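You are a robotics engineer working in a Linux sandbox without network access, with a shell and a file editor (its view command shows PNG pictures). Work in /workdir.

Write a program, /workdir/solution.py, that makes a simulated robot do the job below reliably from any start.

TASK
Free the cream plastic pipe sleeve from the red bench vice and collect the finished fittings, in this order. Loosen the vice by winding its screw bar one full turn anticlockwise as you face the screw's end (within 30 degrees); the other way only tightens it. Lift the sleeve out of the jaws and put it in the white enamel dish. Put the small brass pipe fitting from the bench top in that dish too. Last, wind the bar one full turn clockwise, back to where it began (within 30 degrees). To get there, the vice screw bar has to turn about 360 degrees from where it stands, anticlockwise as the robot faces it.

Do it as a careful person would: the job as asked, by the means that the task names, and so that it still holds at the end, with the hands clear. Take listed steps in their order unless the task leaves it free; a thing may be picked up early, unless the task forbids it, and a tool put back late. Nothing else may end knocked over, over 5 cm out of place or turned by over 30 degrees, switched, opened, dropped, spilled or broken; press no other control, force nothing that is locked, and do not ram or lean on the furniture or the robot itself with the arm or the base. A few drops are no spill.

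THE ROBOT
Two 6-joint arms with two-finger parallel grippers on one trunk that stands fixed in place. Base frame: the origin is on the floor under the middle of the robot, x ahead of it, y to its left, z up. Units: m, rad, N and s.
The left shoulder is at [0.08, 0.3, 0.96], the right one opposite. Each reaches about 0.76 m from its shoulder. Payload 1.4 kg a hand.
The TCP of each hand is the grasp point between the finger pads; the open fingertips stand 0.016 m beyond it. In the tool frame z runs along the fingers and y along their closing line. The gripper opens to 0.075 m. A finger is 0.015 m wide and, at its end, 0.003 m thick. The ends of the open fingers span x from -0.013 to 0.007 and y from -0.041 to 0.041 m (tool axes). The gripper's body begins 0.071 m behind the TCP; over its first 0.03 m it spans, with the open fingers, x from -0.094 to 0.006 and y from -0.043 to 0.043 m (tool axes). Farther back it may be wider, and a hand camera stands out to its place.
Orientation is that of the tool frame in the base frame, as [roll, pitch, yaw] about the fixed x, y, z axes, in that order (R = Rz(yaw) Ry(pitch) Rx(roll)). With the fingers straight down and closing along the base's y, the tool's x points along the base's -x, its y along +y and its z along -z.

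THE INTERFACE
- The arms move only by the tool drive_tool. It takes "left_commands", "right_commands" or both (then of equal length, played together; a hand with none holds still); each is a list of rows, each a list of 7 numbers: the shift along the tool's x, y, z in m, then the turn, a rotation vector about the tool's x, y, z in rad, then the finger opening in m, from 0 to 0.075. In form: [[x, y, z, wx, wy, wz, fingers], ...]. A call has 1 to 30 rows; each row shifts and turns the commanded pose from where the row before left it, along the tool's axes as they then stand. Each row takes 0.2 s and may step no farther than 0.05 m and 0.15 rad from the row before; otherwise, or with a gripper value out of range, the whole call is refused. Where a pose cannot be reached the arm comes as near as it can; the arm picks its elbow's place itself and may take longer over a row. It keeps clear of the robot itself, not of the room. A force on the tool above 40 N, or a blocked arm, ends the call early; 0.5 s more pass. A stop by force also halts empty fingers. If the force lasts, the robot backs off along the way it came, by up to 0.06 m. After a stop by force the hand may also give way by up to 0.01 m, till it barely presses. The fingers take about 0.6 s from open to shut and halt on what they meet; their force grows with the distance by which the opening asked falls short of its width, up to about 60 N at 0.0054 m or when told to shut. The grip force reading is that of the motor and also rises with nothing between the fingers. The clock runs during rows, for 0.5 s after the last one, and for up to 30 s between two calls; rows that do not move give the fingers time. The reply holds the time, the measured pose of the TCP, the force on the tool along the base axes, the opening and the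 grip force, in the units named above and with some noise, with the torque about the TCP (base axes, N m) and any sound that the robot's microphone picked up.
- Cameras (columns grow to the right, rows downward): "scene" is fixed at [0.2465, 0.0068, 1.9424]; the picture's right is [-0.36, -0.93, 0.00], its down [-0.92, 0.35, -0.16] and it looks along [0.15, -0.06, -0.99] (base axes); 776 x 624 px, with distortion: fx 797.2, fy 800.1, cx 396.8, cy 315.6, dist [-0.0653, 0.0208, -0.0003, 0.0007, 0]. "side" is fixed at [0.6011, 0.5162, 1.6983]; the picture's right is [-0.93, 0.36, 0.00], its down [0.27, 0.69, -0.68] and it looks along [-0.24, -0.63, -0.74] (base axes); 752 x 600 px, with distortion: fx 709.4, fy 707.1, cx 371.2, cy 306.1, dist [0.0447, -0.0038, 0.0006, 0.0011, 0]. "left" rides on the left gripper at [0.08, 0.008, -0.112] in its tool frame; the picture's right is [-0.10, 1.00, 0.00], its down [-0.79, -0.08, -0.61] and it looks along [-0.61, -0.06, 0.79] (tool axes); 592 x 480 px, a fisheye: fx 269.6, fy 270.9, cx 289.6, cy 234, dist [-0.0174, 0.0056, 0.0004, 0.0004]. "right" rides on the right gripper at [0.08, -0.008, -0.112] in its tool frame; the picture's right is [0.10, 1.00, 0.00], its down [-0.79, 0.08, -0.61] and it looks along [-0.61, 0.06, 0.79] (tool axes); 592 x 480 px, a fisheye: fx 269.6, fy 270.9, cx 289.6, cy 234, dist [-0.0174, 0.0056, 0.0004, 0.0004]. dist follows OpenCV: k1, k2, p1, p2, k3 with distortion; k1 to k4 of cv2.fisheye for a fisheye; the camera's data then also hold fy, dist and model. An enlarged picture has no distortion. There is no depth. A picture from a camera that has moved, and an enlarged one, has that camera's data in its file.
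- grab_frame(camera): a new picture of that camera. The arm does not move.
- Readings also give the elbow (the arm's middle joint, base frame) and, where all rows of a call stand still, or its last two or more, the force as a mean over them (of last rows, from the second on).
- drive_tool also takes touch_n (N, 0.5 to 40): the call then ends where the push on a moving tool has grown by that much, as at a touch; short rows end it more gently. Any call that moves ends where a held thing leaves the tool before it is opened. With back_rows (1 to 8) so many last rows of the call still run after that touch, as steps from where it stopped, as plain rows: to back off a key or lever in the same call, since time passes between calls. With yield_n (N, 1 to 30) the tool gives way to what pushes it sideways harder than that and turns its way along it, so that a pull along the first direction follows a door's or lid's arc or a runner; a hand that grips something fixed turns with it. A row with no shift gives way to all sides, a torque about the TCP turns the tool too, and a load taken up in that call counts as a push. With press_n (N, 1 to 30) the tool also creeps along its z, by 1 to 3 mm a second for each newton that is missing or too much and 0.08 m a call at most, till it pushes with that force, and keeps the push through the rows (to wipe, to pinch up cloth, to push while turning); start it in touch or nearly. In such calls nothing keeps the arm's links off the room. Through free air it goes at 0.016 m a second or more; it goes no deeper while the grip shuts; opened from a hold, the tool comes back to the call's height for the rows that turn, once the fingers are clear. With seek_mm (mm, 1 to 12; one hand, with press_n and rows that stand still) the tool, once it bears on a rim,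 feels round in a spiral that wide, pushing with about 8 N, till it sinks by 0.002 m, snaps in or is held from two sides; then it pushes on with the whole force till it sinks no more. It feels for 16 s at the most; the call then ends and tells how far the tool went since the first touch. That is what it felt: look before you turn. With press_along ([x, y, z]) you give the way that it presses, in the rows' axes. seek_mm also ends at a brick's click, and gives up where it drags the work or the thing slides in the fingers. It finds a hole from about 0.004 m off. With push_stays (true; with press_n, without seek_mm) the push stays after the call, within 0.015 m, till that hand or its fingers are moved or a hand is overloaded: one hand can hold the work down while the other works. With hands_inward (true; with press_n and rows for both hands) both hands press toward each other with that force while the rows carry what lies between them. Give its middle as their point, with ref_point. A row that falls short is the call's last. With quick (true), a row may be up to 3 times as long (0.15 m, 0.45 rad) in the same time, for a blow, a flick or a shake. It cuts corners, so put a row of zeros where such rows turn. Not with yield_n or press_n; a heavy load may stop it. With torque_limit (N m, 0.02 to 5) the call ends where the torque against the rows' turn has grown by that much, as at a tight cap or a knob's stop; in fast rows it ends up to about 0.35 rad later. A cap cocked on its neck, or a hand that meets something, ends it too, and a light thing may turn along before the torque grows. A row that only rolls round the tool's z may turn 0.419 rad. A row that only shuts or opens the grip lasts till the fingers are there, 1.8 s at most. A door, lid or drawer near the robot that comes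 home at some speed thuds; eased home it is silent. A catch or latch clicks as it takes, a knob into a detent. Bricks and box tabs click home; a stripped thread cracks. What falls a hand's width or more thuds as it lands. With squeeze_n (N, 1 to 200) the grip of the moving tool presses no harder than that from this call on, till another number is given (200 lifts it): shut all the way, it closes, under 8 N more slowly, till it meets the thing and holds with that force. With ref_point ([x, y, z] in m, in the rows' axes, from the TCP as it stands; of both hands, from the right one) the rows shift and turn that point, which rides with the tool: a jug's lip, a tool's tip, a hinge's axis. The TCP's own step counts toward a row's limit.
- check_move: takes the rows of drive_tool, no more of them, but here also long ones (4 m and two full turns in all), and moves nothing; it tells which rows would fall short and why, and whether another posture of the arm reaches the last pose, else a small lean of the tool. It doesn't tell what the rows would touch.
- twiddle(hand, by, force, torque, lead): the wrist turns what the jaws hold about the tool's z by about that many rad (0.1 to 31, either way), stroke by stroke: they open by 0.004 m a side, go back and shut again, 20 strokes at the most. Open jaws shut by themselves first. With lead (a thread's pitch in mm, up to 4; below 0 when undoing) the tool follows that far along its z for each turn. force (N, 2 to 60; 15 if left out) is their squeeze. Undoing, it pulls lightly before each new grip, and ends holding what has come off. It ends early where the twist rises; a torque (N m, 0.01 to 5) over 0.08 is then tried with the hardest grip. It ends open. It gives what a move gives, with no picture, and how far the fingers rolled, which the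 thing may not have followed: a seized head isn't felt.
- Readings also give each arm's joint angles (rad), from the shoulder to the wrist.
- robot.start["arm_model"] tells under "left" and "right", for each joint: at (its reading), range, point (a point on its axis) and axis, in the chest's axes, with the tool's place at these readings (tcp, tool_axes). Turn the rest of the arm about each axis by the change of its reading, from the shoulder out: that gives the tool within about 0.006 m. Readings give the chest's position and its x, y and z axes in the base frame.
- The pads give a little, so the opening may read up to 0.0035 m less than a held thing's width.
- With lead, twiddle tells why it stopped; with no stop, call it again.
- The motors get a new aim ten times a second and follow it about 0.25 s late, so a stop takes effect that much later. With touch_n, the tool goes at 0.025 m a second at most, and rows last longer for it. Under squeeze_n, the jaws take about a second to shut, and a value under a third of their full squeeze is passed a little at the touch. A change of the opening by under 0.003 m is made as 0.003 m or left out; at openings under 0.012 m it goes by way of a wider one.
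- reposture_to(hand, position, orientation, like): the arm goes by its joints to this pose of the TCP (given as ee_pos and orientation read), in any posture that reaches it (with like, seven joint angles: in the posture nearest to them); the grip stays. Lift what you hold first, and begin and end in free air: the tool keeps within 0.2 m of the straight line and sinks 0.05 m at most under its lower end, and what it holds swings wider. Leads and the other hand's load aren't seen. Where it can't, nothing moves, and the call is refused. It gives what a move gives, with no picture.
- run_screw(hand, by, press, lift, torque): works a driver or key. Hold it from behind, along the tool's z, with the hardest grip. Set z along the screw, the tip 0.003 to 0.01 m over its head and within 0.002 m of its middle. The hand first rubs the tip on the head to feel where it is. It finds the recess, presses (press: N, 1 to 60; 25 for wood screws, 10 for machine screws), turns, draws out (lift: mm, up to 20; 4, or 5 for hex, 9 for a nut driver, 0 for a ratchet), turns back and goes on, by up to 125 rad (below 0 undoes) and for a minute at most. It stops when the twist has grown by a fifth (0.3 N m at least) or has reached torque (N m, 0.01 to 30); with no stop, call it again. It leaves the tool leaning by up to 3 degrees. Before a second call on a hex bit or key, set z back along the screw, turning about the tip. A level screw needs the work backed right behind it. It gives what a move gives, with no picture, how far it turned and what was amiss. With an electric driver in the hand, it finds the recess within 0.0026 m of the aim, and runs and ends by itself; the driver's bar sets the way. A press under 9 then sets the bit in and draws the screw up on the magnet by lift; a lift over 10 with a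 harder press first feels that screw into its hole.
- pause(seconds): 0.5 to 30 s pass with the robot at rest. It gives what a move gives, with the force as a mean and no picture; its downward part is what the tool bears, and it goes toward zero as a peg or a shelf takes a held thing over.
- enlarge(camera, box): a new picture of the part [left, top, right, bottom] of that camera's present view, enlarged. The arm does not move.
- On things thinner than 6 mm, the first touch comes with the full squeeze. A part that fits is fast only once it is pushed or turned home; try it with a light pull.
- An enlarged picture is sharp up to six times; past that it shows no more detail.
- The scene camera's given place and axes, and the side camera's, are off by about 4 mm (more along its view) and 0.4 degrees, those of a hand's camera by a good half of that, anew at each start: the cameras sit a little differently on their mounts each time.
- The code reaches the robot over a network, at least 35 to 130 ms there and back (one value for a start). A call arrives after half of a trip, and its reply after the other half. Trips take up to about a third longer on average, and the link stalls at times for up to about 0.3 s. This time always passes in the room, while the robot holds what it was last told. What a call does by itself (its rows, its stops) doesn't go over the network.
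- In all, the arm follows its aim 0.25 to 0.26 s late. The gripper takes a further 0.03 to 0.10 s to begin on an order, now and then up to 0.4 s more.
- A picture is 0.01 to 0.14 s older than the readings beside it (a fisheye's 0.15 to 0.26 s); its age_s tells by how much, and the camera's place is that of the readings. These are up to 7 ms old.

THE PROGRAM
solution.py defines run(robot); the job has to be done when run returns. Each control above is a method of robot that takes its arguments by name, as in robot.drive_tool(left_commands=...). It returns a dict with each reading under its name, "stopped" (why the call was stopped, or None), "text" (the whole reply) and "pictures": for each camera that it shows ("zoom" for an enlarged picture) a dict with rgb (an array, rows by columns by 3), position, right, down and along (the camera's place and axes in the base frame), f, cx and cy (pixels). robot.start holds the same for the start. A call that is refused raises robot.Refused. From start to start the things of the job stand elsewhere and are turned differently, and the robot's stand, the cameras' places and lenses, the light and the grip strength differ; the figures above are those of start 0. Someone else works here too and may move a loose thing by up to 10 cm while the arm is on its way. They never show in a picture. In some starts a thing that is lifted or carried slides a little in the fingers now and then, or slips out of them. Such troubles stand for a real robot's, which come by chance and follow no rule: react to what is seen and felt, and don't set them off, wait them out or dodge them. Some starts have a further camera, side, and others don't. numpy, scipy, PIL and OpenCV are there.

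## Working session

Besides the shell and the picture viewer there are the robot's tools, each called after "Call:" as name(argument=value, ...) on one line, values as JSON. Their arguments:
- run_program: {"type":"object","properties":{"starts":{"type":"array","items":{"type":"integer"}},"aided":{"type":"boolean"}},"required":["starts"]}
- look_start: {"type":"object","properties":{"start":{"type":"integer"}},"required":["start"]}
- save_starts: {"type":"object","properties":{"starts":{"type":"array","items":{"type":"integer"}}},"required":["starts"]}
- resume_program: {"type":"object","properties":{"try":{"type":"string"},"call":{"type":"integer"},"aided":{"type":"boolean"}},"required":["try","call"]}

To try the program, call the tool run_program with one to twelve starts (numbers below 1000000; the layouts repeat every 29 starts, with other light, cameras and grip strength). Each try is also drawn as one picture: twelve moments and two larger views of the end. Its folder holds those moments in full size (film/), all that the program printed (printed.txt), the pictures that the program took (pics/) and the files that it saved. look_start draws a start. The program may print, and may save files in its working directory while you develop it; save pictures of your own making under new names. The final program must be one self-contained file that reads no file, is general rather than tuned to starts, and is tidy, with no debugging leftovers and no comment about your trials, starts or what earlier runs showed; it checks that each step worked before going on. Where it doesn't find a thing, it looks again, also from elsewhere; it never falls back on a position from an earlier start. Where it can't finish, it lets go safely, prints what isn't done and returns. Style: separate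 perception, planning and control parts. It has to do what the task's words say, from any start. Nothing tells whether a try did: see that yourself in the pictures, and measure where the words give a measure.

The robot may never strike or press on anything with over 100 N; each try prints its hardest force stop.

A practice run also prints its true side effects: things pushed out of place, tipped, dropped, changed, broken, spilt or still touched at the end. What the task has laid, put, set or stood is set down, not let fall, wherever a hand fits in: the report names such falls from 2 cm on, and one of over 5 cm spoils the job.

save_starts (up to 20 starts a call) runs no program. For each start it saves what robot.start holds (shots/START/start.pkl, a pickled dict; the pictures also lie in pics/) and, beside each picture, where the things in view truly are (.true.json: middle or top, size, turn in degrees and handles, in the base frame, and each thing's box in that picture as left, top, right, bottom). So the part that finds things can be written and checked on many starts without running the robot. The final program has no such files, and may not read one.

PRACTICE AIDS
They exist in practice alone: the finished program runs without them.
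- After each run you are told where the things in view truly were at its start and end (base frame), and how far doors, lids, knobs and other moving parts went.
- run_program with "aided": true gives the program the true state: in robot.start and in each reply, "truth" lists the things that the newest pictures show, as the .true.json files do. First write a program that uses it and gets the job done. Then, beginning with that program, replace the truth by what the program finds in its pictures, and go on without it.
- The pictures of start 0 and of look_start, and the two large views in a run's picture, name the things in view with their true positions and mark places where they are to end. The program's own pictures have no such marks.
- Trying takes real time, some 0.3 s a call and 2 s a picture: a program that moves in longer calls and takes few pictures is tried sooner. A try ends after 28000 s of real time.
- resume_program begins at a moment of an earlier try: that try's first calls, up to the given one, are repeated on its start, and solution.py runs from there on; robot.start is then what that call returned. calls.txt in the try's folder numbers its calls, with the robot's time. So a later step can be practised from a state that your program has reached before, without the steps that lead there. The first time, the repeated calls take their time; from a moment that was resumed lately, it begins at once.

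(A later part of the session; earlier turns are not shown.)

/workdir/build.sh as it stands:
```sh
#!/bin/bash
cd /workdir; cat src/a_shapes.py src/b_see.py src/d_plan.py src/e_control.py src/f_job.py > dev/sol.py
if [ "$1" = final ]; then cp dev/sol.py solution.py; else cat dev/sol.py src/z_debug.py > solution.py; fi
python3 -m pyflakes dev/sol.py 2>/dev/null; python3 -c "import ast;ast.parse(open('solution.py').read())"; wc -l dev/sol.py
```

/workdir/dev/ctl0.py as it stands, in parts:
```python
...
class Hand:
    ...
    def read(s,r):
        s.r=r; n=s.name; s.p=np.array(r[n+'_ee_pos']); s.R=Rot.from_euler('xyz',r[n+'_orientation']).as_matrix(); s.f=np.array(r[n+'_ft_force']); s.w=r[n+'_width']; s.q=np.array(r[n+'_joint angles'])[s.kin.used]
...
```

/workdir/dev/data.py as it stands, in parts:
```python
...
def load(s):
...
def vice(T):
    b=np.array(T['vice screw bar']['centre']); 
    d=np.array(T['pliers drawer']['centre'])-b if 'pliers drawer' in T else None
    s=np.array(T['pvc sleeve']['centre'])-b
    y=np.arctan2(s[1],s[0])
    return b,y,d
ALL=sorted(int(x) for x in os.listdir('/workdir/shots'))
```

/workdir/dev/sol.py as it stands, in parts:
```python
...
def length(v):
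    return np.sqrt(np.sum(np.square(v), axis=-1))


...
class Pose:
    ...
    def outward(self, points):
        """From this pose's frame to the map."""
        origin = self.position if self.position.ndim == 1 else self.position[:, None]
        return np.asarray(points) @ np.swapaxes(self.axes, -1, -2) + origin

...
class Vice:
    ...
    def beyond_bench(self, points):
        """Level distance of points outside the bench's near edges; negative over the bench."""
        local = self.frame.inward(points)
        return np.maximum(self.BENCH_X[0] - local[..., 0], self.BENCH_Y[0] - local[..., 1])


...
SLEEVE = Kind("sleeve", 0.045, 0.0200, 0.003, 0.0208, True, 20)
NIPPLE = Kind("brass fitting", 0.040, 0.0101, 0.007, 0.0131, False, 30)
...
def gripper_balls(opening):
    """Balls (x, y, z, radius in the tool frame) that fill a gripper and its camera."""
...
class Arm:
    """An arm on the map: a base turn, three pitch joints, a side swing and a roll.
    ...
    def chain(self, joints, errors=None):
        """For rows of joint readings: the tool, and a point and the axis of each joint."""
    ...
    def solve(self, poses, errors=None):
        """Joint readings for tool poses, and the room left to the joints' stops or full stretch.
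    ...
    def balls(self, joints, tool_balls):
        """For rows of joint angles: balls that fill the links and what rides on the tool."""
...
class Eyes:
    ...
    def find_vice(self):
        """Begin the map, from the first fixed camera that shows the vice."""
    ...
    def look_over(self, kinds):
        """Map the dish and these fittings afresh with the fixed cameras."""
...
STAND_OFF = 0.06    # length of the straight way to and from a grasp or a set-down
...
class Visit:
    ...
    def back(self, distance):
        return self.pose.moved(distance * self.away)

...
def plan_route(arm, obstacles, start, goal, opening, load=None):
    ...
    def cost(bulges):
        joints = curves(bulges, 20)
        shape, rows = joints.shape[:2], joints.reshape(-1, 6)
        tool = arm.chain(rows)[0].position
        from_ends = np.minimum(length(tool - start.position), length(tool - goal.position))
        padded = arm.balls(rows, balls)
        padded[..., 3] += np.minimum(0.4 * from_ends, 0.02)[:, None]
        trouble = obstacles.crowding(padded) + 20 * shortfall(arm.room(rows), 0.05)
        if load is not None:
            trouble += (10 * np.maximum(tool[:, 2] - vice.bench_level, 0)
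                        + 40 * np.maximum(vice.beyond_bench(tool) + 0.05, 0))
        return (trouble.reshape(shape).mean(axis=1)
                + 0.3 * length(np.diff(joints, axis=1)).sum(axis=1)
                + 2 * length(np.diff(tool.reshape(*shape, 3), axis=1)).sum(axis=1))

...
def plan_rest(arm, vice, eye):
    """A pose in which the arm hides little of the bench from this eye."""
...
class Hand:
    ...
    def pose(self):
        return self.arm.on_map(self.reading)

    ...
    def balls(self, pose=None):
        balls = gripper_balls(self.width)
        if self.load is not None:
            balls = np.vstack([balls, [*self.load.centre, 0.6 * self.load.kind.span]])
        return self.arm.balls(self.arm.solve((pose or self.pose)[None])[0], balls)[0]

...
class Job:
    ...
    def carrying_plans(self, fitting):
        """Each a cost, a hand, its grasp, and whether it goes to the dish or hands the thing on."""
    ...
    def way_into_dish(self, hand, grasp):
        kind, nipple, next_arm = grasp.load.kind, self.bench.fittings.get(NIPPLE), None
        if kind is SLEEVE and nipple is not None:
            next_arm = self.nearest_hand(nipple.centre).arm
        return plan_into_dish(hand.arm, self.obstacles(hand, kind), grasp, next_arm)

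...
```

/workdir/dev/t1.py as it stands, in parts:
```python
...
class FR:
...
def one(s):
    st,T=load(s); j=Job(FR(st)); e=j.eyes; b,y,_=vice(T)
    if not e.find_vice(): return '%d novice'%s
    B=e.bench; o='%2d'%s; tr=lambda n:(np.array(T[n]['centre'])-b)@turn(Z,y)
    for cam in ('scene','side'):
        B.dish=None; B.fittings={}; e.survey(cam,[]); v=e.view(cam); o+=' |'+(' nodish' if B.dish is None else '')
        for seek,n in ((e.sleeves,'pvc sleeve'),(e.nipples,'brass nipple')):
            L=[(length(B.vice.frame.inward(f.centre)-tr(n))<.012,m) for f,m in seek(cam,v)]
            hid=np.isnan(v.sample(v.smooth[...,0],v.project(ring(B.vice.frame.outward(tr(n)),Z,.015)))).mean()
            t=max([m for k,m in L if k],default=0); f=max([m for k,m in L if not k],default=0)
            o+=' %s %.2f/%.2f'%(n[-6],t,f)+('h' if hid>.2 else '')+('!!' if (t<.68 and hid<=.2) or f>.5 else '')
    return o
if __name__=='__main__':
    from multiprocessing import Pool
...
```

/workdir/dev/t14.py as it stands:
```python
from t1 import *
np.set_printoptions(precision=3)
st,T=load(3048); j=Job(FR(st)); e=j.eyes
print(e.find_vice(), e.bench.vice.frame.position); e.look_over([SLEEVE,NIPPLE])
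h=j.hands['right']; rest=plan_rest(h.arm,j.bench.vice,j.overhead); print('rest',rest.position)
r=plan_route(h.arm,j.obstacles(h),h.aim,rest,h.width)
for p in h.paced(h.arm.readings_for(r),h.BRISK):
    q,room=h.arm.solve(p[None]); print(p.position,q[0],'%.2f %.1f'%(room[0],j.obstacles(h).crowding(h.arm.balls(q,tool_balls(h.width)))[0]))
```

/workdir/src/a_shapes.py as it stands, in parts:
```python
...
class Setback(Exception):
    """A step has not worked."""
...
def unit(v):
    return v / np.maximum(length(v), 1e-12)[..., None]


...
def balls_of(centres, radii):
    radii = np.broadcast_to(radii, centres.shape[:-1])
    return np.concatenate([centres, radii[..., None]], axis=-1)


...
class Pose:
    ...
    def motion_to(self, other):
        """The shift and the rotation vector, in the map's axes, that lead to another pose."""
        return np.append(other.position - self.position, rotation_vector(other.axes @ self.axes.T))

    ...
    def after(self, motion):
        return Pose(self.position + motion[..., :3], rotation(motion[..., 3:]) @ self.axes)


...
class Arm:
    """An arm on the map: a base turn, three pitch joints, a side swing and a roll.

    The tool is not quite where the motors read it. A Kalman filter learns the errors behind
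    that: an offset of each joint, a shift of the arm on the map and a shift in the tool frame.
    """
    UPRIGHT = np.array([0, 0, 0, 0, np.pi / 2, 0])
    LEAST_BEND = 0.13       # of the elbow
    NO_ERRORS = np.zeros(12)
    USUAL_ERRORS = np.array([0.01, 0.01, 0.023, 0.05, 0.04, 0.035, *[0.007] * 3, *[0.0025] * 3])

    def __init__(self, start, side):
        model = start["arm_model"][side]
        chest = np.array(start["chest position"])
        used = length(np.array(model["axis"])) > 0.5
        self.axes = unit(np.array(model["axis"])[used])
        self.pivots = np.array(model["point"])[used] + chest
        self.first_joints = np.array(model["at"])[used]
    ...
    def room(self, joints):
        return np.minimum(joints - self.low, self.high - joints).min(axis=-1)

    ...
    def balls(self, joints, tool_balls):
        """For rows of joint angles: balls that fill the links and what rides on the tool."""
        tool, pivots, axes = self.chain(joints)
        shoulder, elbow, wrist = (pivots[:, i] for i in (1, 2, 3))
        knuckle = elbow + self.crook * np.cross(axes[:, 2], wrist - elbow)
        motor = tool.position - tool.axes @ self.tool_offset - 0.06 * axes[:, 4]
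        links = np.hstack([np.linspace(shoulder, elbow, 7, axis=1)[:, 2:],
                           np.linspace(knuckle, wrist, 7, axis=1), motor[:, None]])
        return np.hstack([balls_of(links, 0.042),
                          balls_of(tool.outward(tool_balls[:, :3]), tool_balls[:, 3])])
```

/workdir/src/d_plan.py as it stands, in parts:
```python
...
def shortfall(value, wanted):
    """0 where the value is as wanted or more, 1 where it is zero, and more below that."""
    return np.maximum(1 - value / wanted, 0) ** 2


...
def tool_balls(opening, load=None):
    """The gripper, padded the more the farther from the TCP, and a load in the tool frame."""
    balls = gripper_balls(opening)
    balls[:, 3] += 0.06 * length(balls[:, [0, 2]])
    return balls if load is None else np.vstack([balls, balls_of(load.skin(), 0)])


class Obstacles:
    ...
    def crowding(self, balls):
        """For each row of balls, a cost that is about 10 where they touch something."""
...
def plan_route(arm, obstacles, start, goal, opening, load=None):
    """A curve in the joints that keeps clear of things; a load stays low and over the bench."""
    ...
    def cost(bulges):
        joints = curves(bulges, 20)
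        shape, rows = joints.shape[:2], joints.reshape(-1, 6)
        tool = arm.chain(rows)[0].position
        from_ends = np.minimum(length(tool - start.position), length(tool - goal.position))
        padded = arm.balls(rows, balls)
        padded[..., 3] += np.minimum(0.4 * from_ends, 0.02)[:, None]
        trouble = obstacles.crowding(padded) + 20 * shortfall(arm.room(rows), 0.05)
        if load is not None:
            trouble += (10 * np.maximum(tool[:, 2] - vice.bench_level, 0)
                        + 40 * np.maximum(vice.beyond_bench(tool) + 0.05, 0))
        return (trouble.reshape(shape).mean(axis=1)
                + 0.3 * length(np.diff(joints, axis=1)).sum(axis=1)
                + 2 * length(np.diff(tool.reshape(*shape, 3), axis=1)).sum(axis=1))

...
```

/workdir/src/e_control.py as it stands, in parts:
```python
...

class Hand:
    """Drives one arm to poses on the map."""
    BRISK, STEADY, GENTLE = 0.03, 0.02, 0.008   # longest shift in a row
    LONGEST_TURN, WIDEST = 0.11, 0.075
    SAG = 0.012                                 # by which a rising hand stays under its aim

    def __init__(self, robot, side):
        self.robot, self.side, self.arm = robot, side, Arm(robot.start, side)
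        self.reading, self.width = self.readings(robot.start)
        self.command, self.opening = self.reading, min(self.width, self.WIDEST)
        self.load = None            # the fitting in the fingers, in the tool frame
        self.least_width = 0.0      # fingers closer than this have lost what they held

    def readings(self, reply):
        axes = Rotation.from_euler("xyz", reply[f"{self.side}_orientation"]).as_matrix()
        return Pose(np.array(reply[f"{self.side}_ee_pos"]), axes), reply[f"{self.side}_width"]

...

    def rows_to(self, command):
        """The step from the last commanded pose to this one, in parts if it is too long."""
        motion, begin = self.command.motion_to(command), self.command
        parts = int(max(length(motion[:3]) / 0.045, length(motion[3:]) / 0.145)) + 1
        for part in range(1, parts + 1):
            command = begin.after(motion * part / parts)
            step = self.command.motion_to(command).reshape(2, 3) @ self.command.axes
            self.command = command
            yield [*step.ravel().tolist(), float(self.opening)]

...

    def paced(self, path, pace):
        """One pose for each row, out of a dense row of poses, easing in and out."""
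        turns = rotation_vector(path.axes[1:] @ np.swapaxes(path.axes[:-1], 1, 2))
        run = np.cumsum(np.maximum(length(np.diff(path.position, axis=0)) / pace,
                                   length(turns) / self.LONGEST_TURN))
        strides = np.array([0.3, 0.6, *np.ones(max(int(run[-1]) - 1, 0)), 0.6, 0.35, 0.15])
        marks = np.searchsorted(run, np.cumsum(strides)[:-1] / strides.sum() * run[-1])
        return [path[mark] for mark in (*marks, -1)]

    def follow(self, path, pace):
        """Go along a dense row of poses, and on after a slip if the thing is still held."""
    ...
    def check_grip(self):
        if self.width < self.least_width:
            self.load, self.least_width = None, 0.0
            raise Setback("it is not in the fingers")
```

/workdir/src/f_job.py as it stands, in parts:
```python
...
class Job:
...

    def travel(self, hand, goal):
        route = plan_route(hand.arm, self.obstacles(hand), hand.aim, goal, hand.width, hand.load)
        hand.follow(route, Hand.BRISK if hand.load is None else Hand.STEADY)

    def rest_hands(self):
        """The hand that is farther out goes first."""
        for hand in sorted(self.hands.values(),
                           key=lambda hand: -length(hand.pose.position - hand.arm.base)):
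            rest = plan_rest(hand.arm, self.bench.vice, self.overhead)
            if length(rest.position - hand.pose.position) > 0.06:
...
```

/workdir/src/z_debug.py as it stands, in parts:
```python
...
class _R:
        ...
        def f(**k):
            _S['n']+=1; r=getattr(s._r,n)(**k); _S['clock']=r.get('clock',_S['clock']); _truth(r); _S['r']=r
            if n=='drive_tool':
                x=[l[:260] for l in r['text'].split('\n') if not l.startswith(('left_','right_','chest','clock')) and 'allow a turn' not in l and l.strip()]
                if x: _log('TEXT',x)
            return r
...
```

```bash
cd /workdir && ./build.sh final && cd dev && cat > t15.py <<'EOF'
from t1 import *
import pickle,collections
np.set_printoptions(precision=2)
out,st=pickle.load(open('../runs/049_start3048/probe.pkl','rb'))
print(collections.Counter(re.sub(r'[\d.]+(, [\d.]+)*','N',t) for _,_,t in out))
def seg(p,a,b):
    d=(b-a)[:,None]; t=np.clip(np.sum((p-a[:,None])*d,-1)/np.sum(d*d,-1),0,1)
    return length(p-a[:,None]-t[...,None]*d)
ok=[];bad=[]
for side,Q,t in out:
    arm=Arm(st,side); tool,piv,ax=arm.chain(Q); tb=gripper_balls(.075); P=tool.outward(tb[:,:3])
    g1=seg(P,piv[:,1],piv[:,2])-tb[:,3]; g2=seg(P,piv[:,0]-.04*Z,piv[:,1])-tb[:,3]
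    B=arm.balls(Q,tb); sh=(np.maximum(B[...,0]-.19,B[...,2]-.885)-B[...,3]).min(1); ma=(length(B[...,:2])-.07-B[...,3]).min(1)
    m=re.search(r'\(row (\d+): ([^;]*); short by ([\d.]+) m and ([\d.]+)',t)
    k=int(m[1])-1 if m else 30
    if k>0: ok.append((g1[:k].min(),g2[:k].min(),sh[:k].min(),ma[:k].min()))
    if m: print(side[0],k,Q[k],'upper %.3f(%d) foot %.3f(%d) shelf %.3f mast %.3f'%(g1[k].min(),g1[k].argmin(),g2[k].min(),g2[k].argmin(),sh[k],ma[k]),m[2][-12:],m[3],m[4])
print(np.sort(np.array(ok),axis=0)[:10].round(3)*1000, len(tb))
EOF
python3 t15.py
```

```text
1834 dev/sol.py
Counter({'every row is in reach': 181, "left hand would fall short: row N (row N: the arm would meet the robot's body; short by N m and N rad; no clear posture reaches the last pose from here)": 13, "right hand would fall short: row N (row N: the arm would meet the robot's body; short by N m and N rad; no clear posture reaches the last pose from here)": 11, "right hand would fall short: row N (row N: the arm would meet the robot's body; short by N m and N rad; no clear posture reaches the last pose from here; it does with the tool turned by [-N] rad about the base axes)": 4, "left hand would fall short: row N (row N: the arm would meet the robot's body; short by N m and N rad; no clear posture reaches the last pose from here; it does with the tool turned by [-N, -N] rad about the base axes)": 3, "left hand would fall short: row N (row N: the arm would meet the robot's body; short by N m and N rad; no clear posture reaches the last pose from here; it does with the tool turned by [-N] rad about the base axes)": 2, "right hand would fall short: row N (row N: the arm would meet the robot's body; short by N m and N rad; no clear posture reaches the last pose from here; it does with the tool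 turned by [-N, -N] rad about the base axes)": 2, "right hand would fall short: row N (row N: the arm would meet the robot's body; short by N m and N rad; no clear posture reaches the last pose from here; it does with the tool turned by [N, -N] rad about the base axes)": 2, "left hand would fall short: row N (row N: the arm would meet the robot's body; short by N m and N rad; no clear posture reaches the last pose from here; it does with the tool turned by [N, -N] rad about the base axes)": 1, "right hand would fall short: row N (row N: the arm would meet the robot's body; short by N m and N rad; no clear posture reaches the last pose from here; it does with the tool turned by [-N, -N, -N] rad about the base axes)": 1})
l 24 [-0.44 -0.24  2.34  1.4   1.91  0.03] upper 0.026(49) foot 0.053(14) shelf 0.030 mast 0.171 robot's body 0.011 0.017
l 28 [ 0.22 -0.72  2.38  1.06  1.57  0.11] upper 0.039(50) foot 0.057(50) shelf 0.056 mast 0.194 robot's body 0.004 0.017
l 19 [ 0.57  0.33  2.16  1.03  1.27 -0.64] upper 0.118(49) foot 0.124(49) shelf -0.034 mast 0.150 robot's body 0.008 0.035
l 18 [0.64 0.3  2.14 1.14 1.25 0.11] upper 0.082(50) foot 0.113(50) shelf -0.028 mast 0.109 robot's body 0.004 0.017
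l 27 [-0.1  -0.16  2.35  1.24  1.31 -0.05] upper 0.031(50) foot 0.075(50) shelf 0.003 mast 0.188 robot's body 0.004 0.0
l 29 [0.66 0.14 2.36 1.14 2.34 0.28] upper 0.039(49) foot 0.054(49) shelf -0.005 mast 0.162 robot's body 0.004 0.035
l 24 [-0.6   0.48  2.23  0.94  1.78 -0.11] upper 0.083(49) foot 0.093(49) shelf -0.061 mast 0.240 robot's body 0.006 0.017
l 25 [0.22 0.29 2.24 1.13 1.2  0.18] upper 0.069(50) foot 0.099(50) shelf -0.032 mast 0.164 robot's body 0.007 0.017
l 19 [-0.68  0.45  2.03  1.21  1.6   0.01] upper 0.091(49) foot 0.131(49) shelf -0.035 mast 0.240 robot's body 0.006 0.035
l 24 [ 0.07 -0.28  2.33  1.39  2.02  0.36] upper 0.028(50) foot 0.075(14) shelf 0.027 mast 0.192 robot's body 0.006 0.017
l 27 [-0.91  0.44  2.3   0.91  0.9  -0.11] upper 0.072(50) foot 0.076(50) shelf -0.024 mast 0.246 robot's body 0.004 0.052
l 29 [ 0.59 -0.98  2.38  1.35  0.94  0.07] upper 0.037(50) foot 0.064(27) shelf 0.078 mast 0.077 robot's body 0.009 0.035
l 20 [-0.36  0.43  2.22  1.14  1.26  0.1 ] upper 0.066(50) foot 0.095(50) shelf -0.029 mast 0.227 robot's body 0.005 0.017
l 19 [0.52 0.41 2.17 1.18 1.78 0.25] upper 0.072(50) foot 0.101(50) shelf -0.030 mast 0.178 robot's body 0.005 0.017
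l 23 [-0.25  0.31  2.28  1.14  2.29  0.46] upper 0.055(50) foot 0.067(49) shelf -0.036 mast 0.217 robot's body 0.011 0.035
l 26 [-0.28 -0.17  2.36  1.34  2.27  0.69] upper 0.033(50) foot 0.055(49) shelf 0.012 mast 0.183 robot's body 0.01 0.035
l 23 [ 0.74  0.27  2.29  1.01  1.91 -0.05] upper 0.063(49) foot 0.076(49) shelf -0.030 mast 0.149 robot's body 0.004 0.017
l 25 [0.32 0.42 2.28 0.88 1.11 0.5 ] upper 0.112(50) foot 0.125(50) shelf -0.032 mast 0.149 robot's body 0.007 0.017
l 25 [0.98 0.07 2.32 0.87 1.83 0.05] upper 0.071(49) foot 0.074(49) shelf -0.036 mast 0.104 robot's body 0.008 0.035
r 24 [-0.85  0.35  2.4   1.02  0.85  0.63] upper 0.106(49) foot 0.106(26) shelf -0.027 mast 0.238 robot's body 0.003 0.052
r 18 [ 0.58  0.1   2.31  0.96  1.   -0.18] upper 0.065(50) foot 0.070(49) shelf -0.033 mast 0.092 robot's body 0.01 0.035
r 28 [ 0.84 -0.55  2.32  1.35  0.91 -0.56] upper 0.035(50) foot 0.066(49) shelf 0.056 mast 0.051 robot's body 0.009 0.052
r 20 [0.73 0.34 2.12 1.17 1.74 0.08] upper 0.080(49) foot 0.112(50) shelf -0.030 mast 0.151 robot's body 0.004 0.035
r 12 [0.4  0.29 2.24 1.05 1.4  0.05] upper 0.069(49) foot 0.086(49) shelf -0.032 mast 0.168 robot's body 0.007 0.035
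r 26 [-0.46  0.39  2.27  0.93  1.58  0.58] upper 0.110(49) foot 0.114(49) shelf -0.029 mast 0.230 robot's body 0.003 0.035
r 29 [ 0.52 -0.37  2.3   1.45  1.04 -0.08] upper 0.031(49) foot 0.063(14) shelf 0.053 mast 0.097 robot's body 0.007 0.017
r 27 [-1.   -0.12  2.26  1.46  1.73 -0.26] upper 0.045(1) foot 0.044(1) shelf 0.047 mast 0.182 robot's body 0.007 0.035
r 23 [-0.03  0.38  2.29  1.    1.64 -0.43] upper 0.085(50) foot 0.095(50) shelf -0.031 mast 0.210 robot's body 0.006 0.035
r 25 [0.68 0.38 2.35 1.   2.09 0.31] upper 0.052(49) foot 0.058(49) shelf -0.029 mast 0.160 robot's body 0.003 0.035
r 27 [-0.04 -0.82  2.39  1.37  1.65  0.45] upper 0.045(14) foot 0.045(14) shelf 0.054 mast 0.160 robot's body 0.004 0.017
r 28 [-0.81  0.09  2.24  1.08  1.4   0.03] upper 0.065(49) foot 0.085(49) shelf -0.026 mast 0.218 robot's body 0.004 0.035
r 17 [0.54 0.25 2.32 0.91 1.52 0.62] upper 0.107(49) foot 0.111(49) shelf -0.029 mast 0.122 robot's body 0.004 0.0
r 25 [ 0.73 -0.13  2.43  0.98  1.02 -0.93] upper 0.086(50) foot 0.086(50) shelf -0.031 mast 0.072 robot's body 0.007 0.052
r 26 [ 0.09 -0.09  2.36  1.15  1.84  0.07] upper 0.034(50) foot 0.064(50) shelf -0.014 mast 0.193 robot's body 0.004 0.017
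r 23 [0.55 0.   2.38 1.02 1.86 0.09] upper 0.042(50) foot 0.054(50) shelf -0.022 mast 0.175 robot's body 0.005 0.035
r 22 [0.46 0.06 2.34 1.15 1.69 0.73] upper 0.088(26) foot 0.084(0) shelf -0.032 mast 0.127 robot's body 0.005 0.017
r 20 [ 0.44 -0.25  2.35  1.26  1.48 -0.03] upper 0.031(49) foot 0.079(49) shelf 0.015 mast 0.160 robot's body 0.007 0.017
r 17 [ 0.58  0.22  2.2   1.01  1.39 -0.01] upper 0.081(49) foot 0.095(49) shelf -0.031 mast 0.147 robot's body 0.006 0.017
r 16 [-0.47  0.25  2.29  1.11  1.26 -0.02] upper 0.053(49) foot 0.076(49) shelf -0.030 mast 0.221 robot's body 0.003 0.035
[[ 26.  40. -49. -36.]
 [ 31.  41. -49. -21.]
 [ 32.  48. -40. -13.]
 [ 33.  49. -34.  -5.]
 [ 33.  50. -30.  -3.]
 [ 34.  50. -27.  -3.]
 [ 36.  53. -26.   0.]
 [ 37.  57. -26.   1.]
 [ 38.  59. -26.   5.]
 [ 39.  61. -26.  11.]] 51
```

```bash
cd /workdir && grep -r -B2 -A3 "short by" runs/*/log.txt | sed -E 's/ +/ /g' | cut -c1-260; cat runs/048_start3048/printed.txt | cut -c1-600 | head -20
```

```text
runs/011_start3/log.txt-176.1 #90 send r 13 at [146.7 430.3 -34.3] err [30.6 19.8 85.1] [10.6 -9.6 -1.7] f [ 1.7 -0.6 8.9] w 0.0660
runs/011_start3/log.txt-176.1 #90 == search_for 
runs/011_start3/log.txt:184.9 #93 TEXT ["right hand out of reach, approached as far as the arm can: row 3 (row 3: the arm can't take that pose from this posture; short by 0.02 m and 0.07 rad)"]
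runs/011_start3/log.txt-184.9 #93 send r 23 at [-172.9 27.5 476.7] err [-60.6 95.2 332.4] [ 18.6 -33. 28.1] f [-0.2 0.7 1. ] w 0.0663
runs/011_start3/log.txt-184.9 #93 END cpu 40
--
runs/013_start53/log.txt- 43.8 #26 send r 1 at [ -2.2 -57. -0.6] err [-2.8 0. -3.7] [-0.2 0.6 -0.1] f [-0.4 0.7 0.3] w 0.0119
runs/013_start53/log.txt- 51.5 #28 send r 33 at [-0.9 62.3 2.4] err [4.5 5.6 5.7] [ 4.1 -0.8 -1.3] f [4.5 1.4 1.9] w 0.0117
runs/013_start53/log.txt: 52.9 #29 TEXT ["right hand out of reach, approached as far as the arm can: row 1 (row 1: the arm can't take that pose from this posture; short by 0.0 m and 0.07 rad)"]
runs/013_start53/log.txt- 52.9 #29 send r 1 at [ 0.2 62. 2.7] err [5.6 5.2 6. ] [ 4.4 -0.8 -1.5] f [-0.1 0. -1.2] w 0.0416
runs/013_start53/log.txt- 55.1 #30 send r 8 at [-36.8 50.2 14.6] err [ 0.3 0.8 -1.1] [ 4.2 -0.6 -0.9] f [ 0.7 1.9 -0.7] w 0.0416
runs/013_start53/log.txt- 55.1 #31 PLACE right Vice 0.87 [-3.1 -0.7 3. 0.3 -0.3 0.1] err [15.2 2.5 -3. -6.1 -0.7 0.9]
--
runs/013_start53/log.txt-234.8 #126 reach miss [-1. -1.7 -0.2 -0.1 -0.2 -0.4]
runs/013_start53/log.txt-237.8 #127 send r 1 at [-8.8 57.1 12.5] err [-3.8 -1.4 -0.6] [ 3.9 0.5 -0.9] f [-0.4 -1.3 1.3] w 0.0121
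runs/013_start53/log.txt:245.1 #129 TEXT ['right hand out of reach, approached as far as the arm can: row 1 (row 1: joint 3, 6 at its end (1 is at the shoulder); short by 0.003 m and 0.035 rad)']
runs/013_start53/log.txt-245.1 #129 send r 32 at [ -4.6 -58.8 -11.4] err [-0.5 -3.4 1.8] [ 1. -1.6 0.5] f [-0.3 0.4 3.4] w 0.0121
runs/013_start53/log.txt-246.1 #130 send r 1 at [ -4.8 -58.4 -11.5] err [-0.7 -3. 1.7] [ 1.4 -1.6 0.1] f [-0.1 -1.5 1.9] w 0.0421
runs/013_start53/log.txt-248.2 #131 send r 8 at [-40.2 -66.1 4.2] err [-3.2 -3.9 -0.7] [ 1.9 -1.2 -0. ] f [1.4 0.1 0.2] w 0.0421
clock: 9.4 | right_ee_pos: [0.1727, -0.2994, 0.927] | right_orientation: [3.134, -0.115, 3.137] | right_ft_force: [4.6, 0.4, 1.9] | right_width: 0.0749 | right_finger_force: 0.0 | right_joint angles: [-0.005, -0.321, 0.0, 2.332, 1.246, 1.564, 0.0] | right_elbow: [-0.003, -0.3, 1.2109] | right hand out of reach, approached as far as the arm can: row 7 (row 7: the arm would meet the robot's body; short by 0.029 m and 0.0 rad)
```

```bash
cd /workdir && cp -r src src_bak3 && python3 - <<'EOF'
import re
p='src/e_control.py'; s=open(p).read()
a=s.index('    def rows_to(self, command):'); b=s.index('    def paced(self, path, pace):')
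s=s[:a]+'''    def in_steps(self, commands):
        """The way on from the last commanded pose, with any step that is too long in parts."""
        steps = []
        for begin, end in zip([self.command, *commands], commands):
            motion = begin.motion_to(end)
            parts = int(max(length(motion[:3]) / 0.045, length(motion[3:]) / 0.145)) + 1
            steps += [begin.after(motion * part / parts) for part in range(1, parts + 1)]
        return steps

    def row(self, begin, end):
        step = begin.motion_to(end).reshape(2, 3) @ begin.axes
        return [*step.ravel().tolist(), float(self.opening)]

    def send(self, commands, **options):
        while commands := self.in_steps(commands):
            done, short = self.drive(commands[:self.MOST_ROWS], options)
            commands = commands[done:]
            if commands and np.any(short > (0.02, 0.06)):
                raise OutOfReach(f"the {self.side} arm cannot keep to its way")

    def drive(self, commands, options):
        """Gives how many rows ran, and the shift and the turn by which the last fell short.

        The robot takes back the part of a command that was stopped or fell short.
        """
        rows = list(map(self.row, [self.command, *commands], commands))
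        try:
            reply = self.robot.drive_tool(**{f"{self.side}_commands": rows}, **options)
        except self.robot.Refused as refusal:
            raise Setback(str(refusal)) from refusal
        self.reading, self.width = self.readings(reply)
        cut = re.search(r"\\(row (\\d+):.*?short by ([\\d.]+) m and ([\\d.]+) rad", reply["text"])
        done = int(cut[1]) if cut else len(rows)
        short = np.array(cut.group(2, 3) if cut else (0, 0), float)
        miss = commands[done - 1].motion_to(self.reading).reshape(2, 3)
        if not reply["stopped"]:
            miss = unit(miss) * np.minimum(length(miss), short)[:, None]
        self.command = commands[done - 1].after(miss.ravel())
        self.check_grip()
        if reply["stopped"]:
            raise (Slip if "left the tool" in reply["stopped"] else Setback)(reply["stopped"])
        return done, short

'''+s[b:]
s=s.replace('''class Hand:
    """Drives one arm''','''class OutOfReach(Setback):
    """The arm cannot take the poses on its way."""


class Hand:
    """Drives one arm''')
s=s.replace("    LONGEST_TURN, WIDEST = 0.11, 0.075\n","    LONGEST_TURN, WIDEST, MOST_ROWS = 0.11, 0.075, 30\n")
open(p,'w').write(s)

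p='src/f_job.py'; s=open(p).read()
s=s.replace('''    def travel(self, hand, goal):
        route = plan_route(hand.arm, self.obstacles(hand), hand.aim, goal, hand.width, hand.load)
        hand.follow(route, Hand.BRISK if hand.load is None else Hand.STEADY)
''','''    def travel(self, hand, goal):
        """If the arm cannot keep to a route, another is planned from where it has got to."""
        for _ in range(3):
            with suppress(OutOfReach):
                obstacles = self.obstacles(hand)
                route = plan_route(hand.arm, obstacles, hand.aim, goal, hand.width, hand.load)
                return hand.follow(route, Hand.BRISK if hand.load is None else Hand.STEADY)
        raise Setback(f"the {hand.side} arm finds no way")
''')
open(p,'w').write(s)

p='src/a_shapes.py'; s=open(p).read()
s=s.rstrip('\n')+'''

    def own_gap(self, joints, tool_balls):
        """For rows of joint angles: how far the tool keeps from this arm's foot and upper arm."""
        tool, pivots, _ = self.chain(joints)
        links = np.hstack([pivots[:, :1], np.linspace(pivots[:, 1], pivots[:, 2], 6, axis=1)])
        apart = length(tool.outward(tool_balls[:, :3])[:, None] - links[:, :, None])
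        return (apart - tool_balls[:, 3]).min(axis=(1, 2)) - self.LINK_RADIUS
'''
s=s.replace("balls_of(links, 0.042)","balls_of(links, self.LINK_RADIUS)")
s=s.replace("    LEAST_BEND = 0.13       # of the elbow\n","    LEAST_BEND = 0.13       # of the elbow\n    LINK_RADIUS = 0.042\n")
open(p,'w').write(s)

p='src/d_plan.py'; s=open(p).read()
s=s.replace('''        trouble = obstacles.crowding(padded) + 20 * shortfall(arm.room(rows), 0.05)
''','''        trouble = (obstacles.crowding(padded) + 20 * shortfall(arm.room(rows), 0.05)
                   + 40 * shortfall(arm.own_gap(rows, balls), 0.04))
''')
open(p,'w').write(s)
EOF
grep -n islice src/*.py; ./build.sh; cd dev; python3 t14.py
```

```text
src/a_shapes.py:16:from itertools import islice
1862 dev/sol.py
True [ 0.411 -0.289  0.946]
rest [ 0.26  -0.3    1.099]
[ 0.299 -0.3    0.888] [-0.004  0.083  2.109  0.921  1.566 -0.005] 0.62 7.1
[ 0.283 -0.3    0.895] [-0.003 -0.038  2.196  0.9    1.566 -0.005] 0.64 0.0
[ 0.272 -0.302  0.907] [-0.01  -0.202  2.282  0.871  1.567 -0.005] 0.66 0.0
[ 0.279 -0.305  0.924] [-0.025 -0.295  2.288  0.853  1.567 -0.004] 0.68 0.0
[ 0.295 -0.309  0.947] [-0.043 -0.34   2.243  0.844  1.567 -0.004] 0.69 0.0
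[ 0.311 -0.314  0.971] [-0.059 -0.355  2.179  0.841  1.568 -0.004] 0.69 0.0
[ 0.327 -0.319  0.994] [-0.074 -0.355  2.107  0.842  1.568 -0.003] 0.69 0.0
[ 0.342 -0.324  1.019] [-0.088 -0.349  2.031  0.845  1.568 -0.003] 0.69 0.0
[ 0.355 -0.329  1.045] [-0.101 -0.34   1.951  0.85   1.568 -0.003] 0.69 0.0
[ 0.365 -0.334  1.071] [-0.112 -0.333  1.872  0.857  1.569 -0.002] 0.68 0.0
[ 0.373 -0.337  1.099] [-0.12  -0.333  1.794  0.867  1.569 -0.002] 0.67 0.0
[ 0.372 -0.338  1.128] [-0.122 -0.357  1.732  0.881  1.569 -0.002] 0.66 0.0
[ 0.356 -0.332  1.149] [-0.108 -0.437  1.728  0.898  1.57  -0.001] 0.64 0.0
[ 0.329 -0.322  1.151] [-0.082 -0.555  1.799  0.911  1.57  -0.001] 0.62 0.0
[ 0.303 -0.313  1.139] [-0.055 -0.672  1.896  0.919  1.57  -0.001] 0.62 0.0
[ 0.281 -0.306  1.122] [-0.028 -0.783  1.998  0.924  1.571 -0.   ] 0.61 0.0
[ 0.269 -0.303  1.11 ] [-0.013 -0.848  2.061  0.927  1.571 -0.   ] 0.61 0.0
[ 0.263 -0.301  1.102] [-0.004 -0.885  2.098  0.928  1.571 -0.   ] 0.61 0.0
[ 0.26  -0.3    1.099] [ 0.    -0.901  2.114  0.928  1.571 -0.   ] 0.61 0.0
```

```bash
cd /workdir && sed -i '/^from itertools import islice$/d' src/a_shapes.py && ./build.sh && ls runs/042_start3057 runs/044_start3057 runs/045_start3057 | head -40; cat runs/042_start3057/printed.txt; cat runs/044_start3057/printed.txt runs/045_start3057/printed.txt | cut -c1-500; ls shots | tr '\n' ' '
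```

```text
1861 dev/sol.py
runs/042_start3057:
calls.txt
film
film.png
pics
printed.txt
solution.py

runs/044_start3057:
calls.txt
film
film.png
pics
printed.txt
solution.py

runs/045_start3057:
calls.txt
film
film.png
pics
printed.txt
solution.py
Collecting the brass fitting: it is not seen where it was.
Collecting the brass fitting: it is not in the fingers.
Not done: put the brass fitting in the dish, wind the bar back, take the hands clear (the brass fitting is not seen).
clock: 184.6 | left_ee_pos: [0.5226, 0.1848, 0.9902] | left_orientation: [3.072, 0.532, 1.704] | left_ft_force: [-6.1, 0.1, -2.7] | left_width: 0.0394 | left_finger_force: 31.5 | left_joint angles: [0.157, 0.695, 0.0, 0.857, 1.349, 1.087, -1.201] | left_elbow: [0.2471, 0.2701, 1.163] | right_ee_pos: [0.2515, -0.3166, 1.1107] | right_orientation: [-3.07, 1.031, -3.086] | right_ft_force: [0.9, 1.7, 1.9] | right_width: 0.0484 | right_finger_force: 0.0 | right_joint angles: [-0.159, -0.929, 0.0, 2.0
left [([0.523, 0.185, 0.987], 7.0, 165)]
side [([0.523, 0.185, 0.987], 7.0, 165)]
scene [([0.523, 0.185, 0.987], 7.0, 165)]
clock: 190.4 | left_ee_pos: [0.5707, 0.0391, 0.9883] | left_orientation: [-3.128, 0.66, 2.651] | left_ft_force: [10.1, -4.3, 4.2] | left_width: 0.0136 | left_finger_force: 0.1 | left_joint angles: [0.466, 0.857, 0.0, 0.663, 0.963, 1.543, -0.019] | left_elbow: [0.2561, 0.2011, 1.133] | right_ee_pos: [0.2516, -0.3166, 1.1107] | right_orientation: [-3.07, 1.031, -3.086] | right_ft_force: [0.1, 0.4, 0.3] | right_width: 0.0484 | right_finger_force: 0.0 | right_joint angles: [-0.157, -0.929, 0.0, 2.08
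left [([0.425, 0.14, 0.051], 38.0, 36)]
side [([0.486, 0.209, 0.213], 41.0, 4)]
scene [([0.586, 0.32, 0.397], -126.0, 106)]
0 1 10 1000 11 12 13 14 15 16 17 18 19 2 20 2000 2001 2002 2003 2004 2005 2006 2007 2008 2009 2010 2011 2012 2013 2014 2015 2016 2017 2018 2019 2020 2021 2022 2023 2024 2025 2026 2027 2028 2029 2030 2031 2032 2033 2034 2035 2036 2037 2038 2039 2040 2041 2042 2043 2044 2045 2046 2047 2048 2049 2050 2051 2052 2053 2054 2055 2056 2057 2058 2059 21 22 23 24 25 26 27 28 29 3 30 3048 31 32 33 34 35 36 37 38 39 4 40 41 42 43 44 45 46 47 48 49 5 50 51 52 53 54 55 56 57 58 59 6 60 61 62 63 64 65 66 67 68 69 7 70 71 72 73 74 75 76 77 78 79 8 80 81 82 83 84 85 86 87 88 89 9 90 91 92 93 94 95 96 97 98 99 
```

View /workdir/runs/042_start3057/film.png

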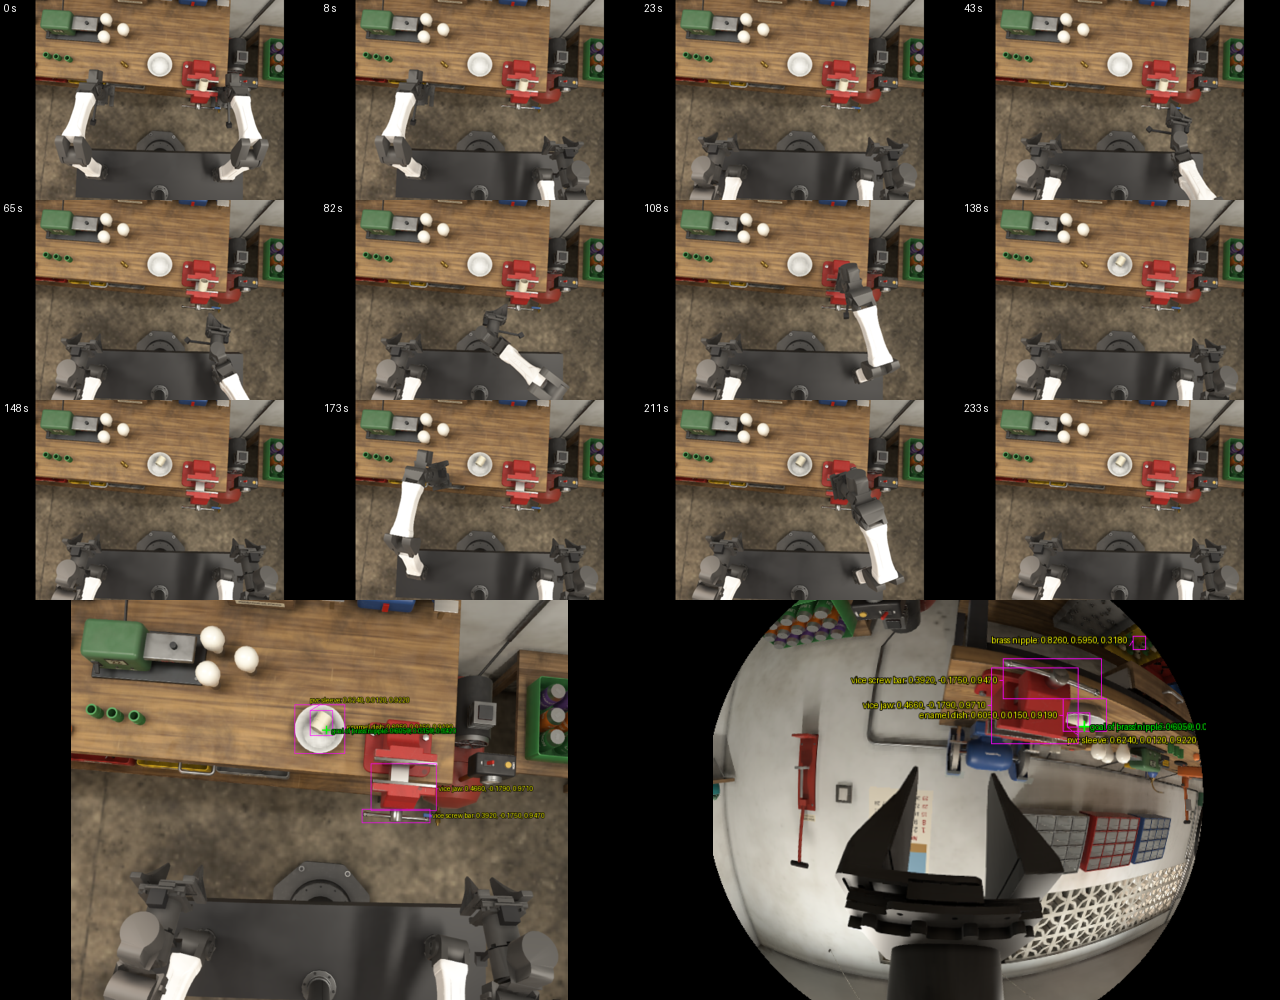

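```bash
cd /workdir/dev && cat data.py | head -30; cat > t16.py <<'EOF'
from t1 import *
import sol,inspect
np.set_printoptions(precision=3)
src=inspect.getsource(plan_route); G=vars(sol).copy(); exec(src.replace('tool) + 0.05','tool) + 0.09'),G); route9=G['plan_route']
def one(s):
    st,T=load(s); j=Job(FR(st)); e=j.eyes
    if not e.find_vice(): return '%d novice'%s
    e.look_over([SLEEVE,NIPPLE]); o='%4d'%s; B=j.bench
    for h in sorted(j.hands.values(),key=lambda hand: -length(hand.pose.position - hand.arm.base)):
        rest=plan_rest(h.arm,B.vice,j.overhead); ob=j.obstacles(h)
        r=plan_route(h.arm,ob,h.aim,rest,h.width); P=h.paced(r,h.BRISK)
        q=np.vstack([h.arm.solve(p[None])[0] for p in P]); tb=tool_balls(h.width); c=ob.crowding(h.arm.balls(q,tb)); g=h.arm.own_gap(q,tb)
        o+=' | %s n%2d c0 %4.1f c %4.1f own %3.0f/%3.0f'%(h.side[0],len(P),c[0],c[2:].max(),1e3*g.min(),1e3*g[-1])
        h.reading=h.command=rest
    if s<40 and NIPPLE in B.fittings and B.dish is not None:
        pl=j.carrying_plans(B.fittings[NIPPLE])
        if pl:
            _,h,g,direct=min(pl,key=lambda p:p[0])
            if direct:
                _,v,_=j.way_into_dish(h,g); del B.fittings[NIPPLE]
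                for f in (plan_route,route9):
                    r=f(h.arm,j.obstacles(h),g.visit.back(STAND_OFF),v.back(STAND_OFF),g.width,g.load); p=np.array([x.position for x in h.paced(r,h.STEADY)])
                    o+=' || n%2d in %3.0f up %3.0f bulb %3.0f'%(len(p),-1e3*B.vice.beyond_bench(p).mean(),1e3*(p[:,2].max()-B.vice.bench_level),1e3*min([length((p-b)[:,:2]).min() for b in B.bulbs],default=.999))
    return o
if __name__=='__main__':
    from multiprocessing import Pool
    for o in Pool(2).imap(one,[int(x) for x in sys.argv[1:]] or ALL): print(o,flush=True)
EOF
time python3 t16.py $(seq 0 28)
```

```text
import json,pickle,numpy as np,os
def load(s):
    T={};L=[]
    for c in ['scene','side','left','right']:
        try: t=json.load(open(f'/workdir/shots/{s}/pics/000_{c}.true.json'))
        except: continue
        for x in t['things']:
            T.setdefault(x['name'],x)
            if not any(y['centre']==x['centre'] for y in L): L.append(x)
    T['all']=L
    return pickle.load(open(f'/workdir/shots/{s}/start.pkl','rb')),T
def vice(T):
    b=np.array(T['vice screw bar']['centre']); 
    d=np.array(T['pliers drawer']['centre'])-b if 'pliers drawer' in T else None
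    s=np.array(T['pvc sleeve']['centre'])-b
    y=np.arctan2(s[1],s[0])
    return b,y,d
ALL=sorted(int(x) for x in os.listdir('/workdir/shots'))
   0 | l n14 c0  0.0 c  0.0 own  59/ 59 | r n14 c0  0.0 c  0.0 own  59/ 59 || n12 in  52 up  87 bulb 100 || n14 in  72 up  89 bulb  98
   1 | r n14 c0  0.0 c  0.0 own  59/ 59 | l n14 c0  0.0 c  0.0 own  59/ 59 || n20 in  44 up  94 bulb 193 || n25 in  67 up  89 bulb 124
   2 | r n14 c0  0.0 c  0.0 own  59/ 59 | l n13 c0  0.0 c  0.0 own  59/ 59 || n16 in  40 up  89 bulb 118 || n20 in  52 up  84 bulb 111
   3 | l n14 c0  0.1 c  0.0 own  59/ 59 | r n15 c0  0.0 c  0.0 own  59/ 59 || n31 in 103 up 166 bulb  97 || n31 in 137 up 193 bulb  38
   4 | l n14 c0  0.5 c  0.0 own  59/ 59 | r n14 c0  0.0 c  0.0 own  59/ 59 || n25 in  90 up 116 bulb 105 || n26 in  99 up 121 bulb 103
   5 | r n14 c0  0.0 c  0.0 own  59/ 59 | l n16 c0  0.0 c  0.0 own  59/ 59 || n20 in  88 up  97 bulb 117 || n23 in 110 up 121 bulb 100
   6 | r n14 c0  0.0 c  0.0 own  59/ 59 | l n13 c0  0.0 c  0.0 own  48/ 59 || n17 in  77 up  89 bulb 114 || n18 in  88 up  88 bulb 112
   7 | l n16 c0  1.1 c  0.0 own  56/ 59 | r n15 c0  0.0 c  0.0 own  59/ 59 || n13 in 128 up  89 bulb 121 || n14 in 134 up  89 bulb 120
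   8 | r n14 c0  0.0 c  0.0 own  59/ 59 | l n15 c0  0.0 c  0.0 own  57/ 59 || n17 in 215 up  89 bulb 102 || n17 in 215 up  89 bulb 102
   9 | r n14 c0  0.2 c  0.0 own  59/ 59 | l n14 c0  0.0 c  0.0 own  59/ 59 || n24 in  82 up  92 bulb 149 || n25 in  94 up 125 bulb 110
  10 | r n15 c0  0.0 c  0.0 own  59/ 59 | l n14 c0  0.0 c  0.0 own  59/ 59 || n18 in  93 up  90 bulb 197 || n18 in 107 up  91 bulb 172
  11 | r n14 c0  0.0 c  0.0 own  59/ 59 | l n13 c0  0.0 c  0.0 own  49/ 59 || n17 in 140 up  88 bulb 131 || n17 in 140 up  89 bulb 135
  12 | l n14 c0  0.0 c  0.0 own  59/ 59 | r n14 c0  0.0 c  0.0 own  59/ 59 || n15 in  82 up  90 bulb 169 || n17 in 106 up  90 bulb 128
  13 | l n14 c0  0.0 c  0.0 own  59/ 59 | r n13 c0  0.0 c  0.0 own  59/ 59 || n18 in  83 up 120 bulb 106 || n18 in  97 up 118 bulb 106
  14 | r n14 c0  0.0 c  0.0 own  59/ 59 | l n16 c0  0.0 c  0.0 own  58/ 59 || n17 in 198 up  89 bulb 167 || n17 in 197 up  89 bulb 170
  15 | r n14 c0  0.0 c  0.0 own  59/ 59 | l n13 c0  0.0 c  0.0 own  47/ 59 || n22 in 209 up 127 bulb 136 || n22 in 209 up 127 bulb 136
  16 | r n14 c0  0.0 c  0.0 own  59/ 59 | l n14 c0  0.2 c  0.0 own  59/ 59 || n19 in  64 up  92 bulb 161 || n20 in  85 up  88 bulb 128
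  17 | r n14 c0  0.0 c  0.0 own  59/ 59 | l n14 c0  0.0 c  0.0 own  59/ 59 || n23 in 108 up 115 bulb 138 || n23 in 108 up 119 bulb 142
  18 | r n19 c0  0.9 c  0.0 own  45/ 59 | l n14 c0  0.0 c  0.0 own  59/ 59 || n19 in  44 up  87 bulb 100 || n24 in  76 up 176 bulb  45
  19 | l n14 c0  0.0 c  0.0 own  59/ 59 | r n13 c0  0.0 c  0.0 own  50/ 59 || n18 in 108 up  86 bulb 116 || n18 in 108 up  84 bulb 120
  20 | l n14 c0  0.0 c  0.0 own  59/ 59 | r n19 c0  1.3 c  0.0 own  47/ 59 || n23 in 111 up 122 bulb 100 || n24 in 112 up 122 bulb  97
  21 | r n18 c0  2.3 c  0.0 own  59/ 59 | l n13 c0  0.0 c  0.0 own  48/ 59 || n18 in  68 up  88 bulb 162 || n20 in  90 up  95 bulb 121
  22 | l n13 c0  0.0 c  0.0 own  59/ 59 | r n15 c0  0.0 c  0.0 own  57/ 59 || n20 in  90 up  92 bulb 113 || n19 in 104 up  90 bulb  94
  23 | r n16 c0  0.0 c  0.0 own  59/ 59 | l n14 c0  0.0 c  0.0 own  59/ 59 || n18 in  95 up 121 bulb 106 || n19 in  97 up 116 bulb 105
  24 | l n13 c0  0.0 c  0.0 own  59/ 59 | r n13 c0  0.0 c  0.0 own  46/ 59 || n16 in  67 up  88 bulb 175 || n16 in  84 up  88 bulb 153
  25 | l n14 c0  1.1 c  0.0 own  51/ 59 | r n14 c0  0.0 c  0.0 own  59/ 59 || n30 in 115 up 128 bulb 102 || n31 in 121 up 138 bulb  99
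  26 | r n16 c0  0.3 c  0.0 own  59/ 59 | l n14 c0  0.0 c  0.0 own  59/ 59 || n21 in  58 up 111 bulb 130 || n22 in  78 up 124 bulb  97
  27 | l n14 c0  0.0 c  0.0 own  59/ 59 | r n14 c0  0.0 c  0.0 own  59/ 59 || n17 in  61 up  91 bulb 175 || n19 in  78 up  87 bulb 137
  28 | l n14 c0  0.0 c  0.0 own  59/ 59 | r n13 c0  0.0 c  0.0 own  47/ 59 || n15 in  57 up  88 bulb 137 || n16 in  78 up  89 bulb 108
real	4m19.162s
user	8m15.485s
sys	0m3.584s
```

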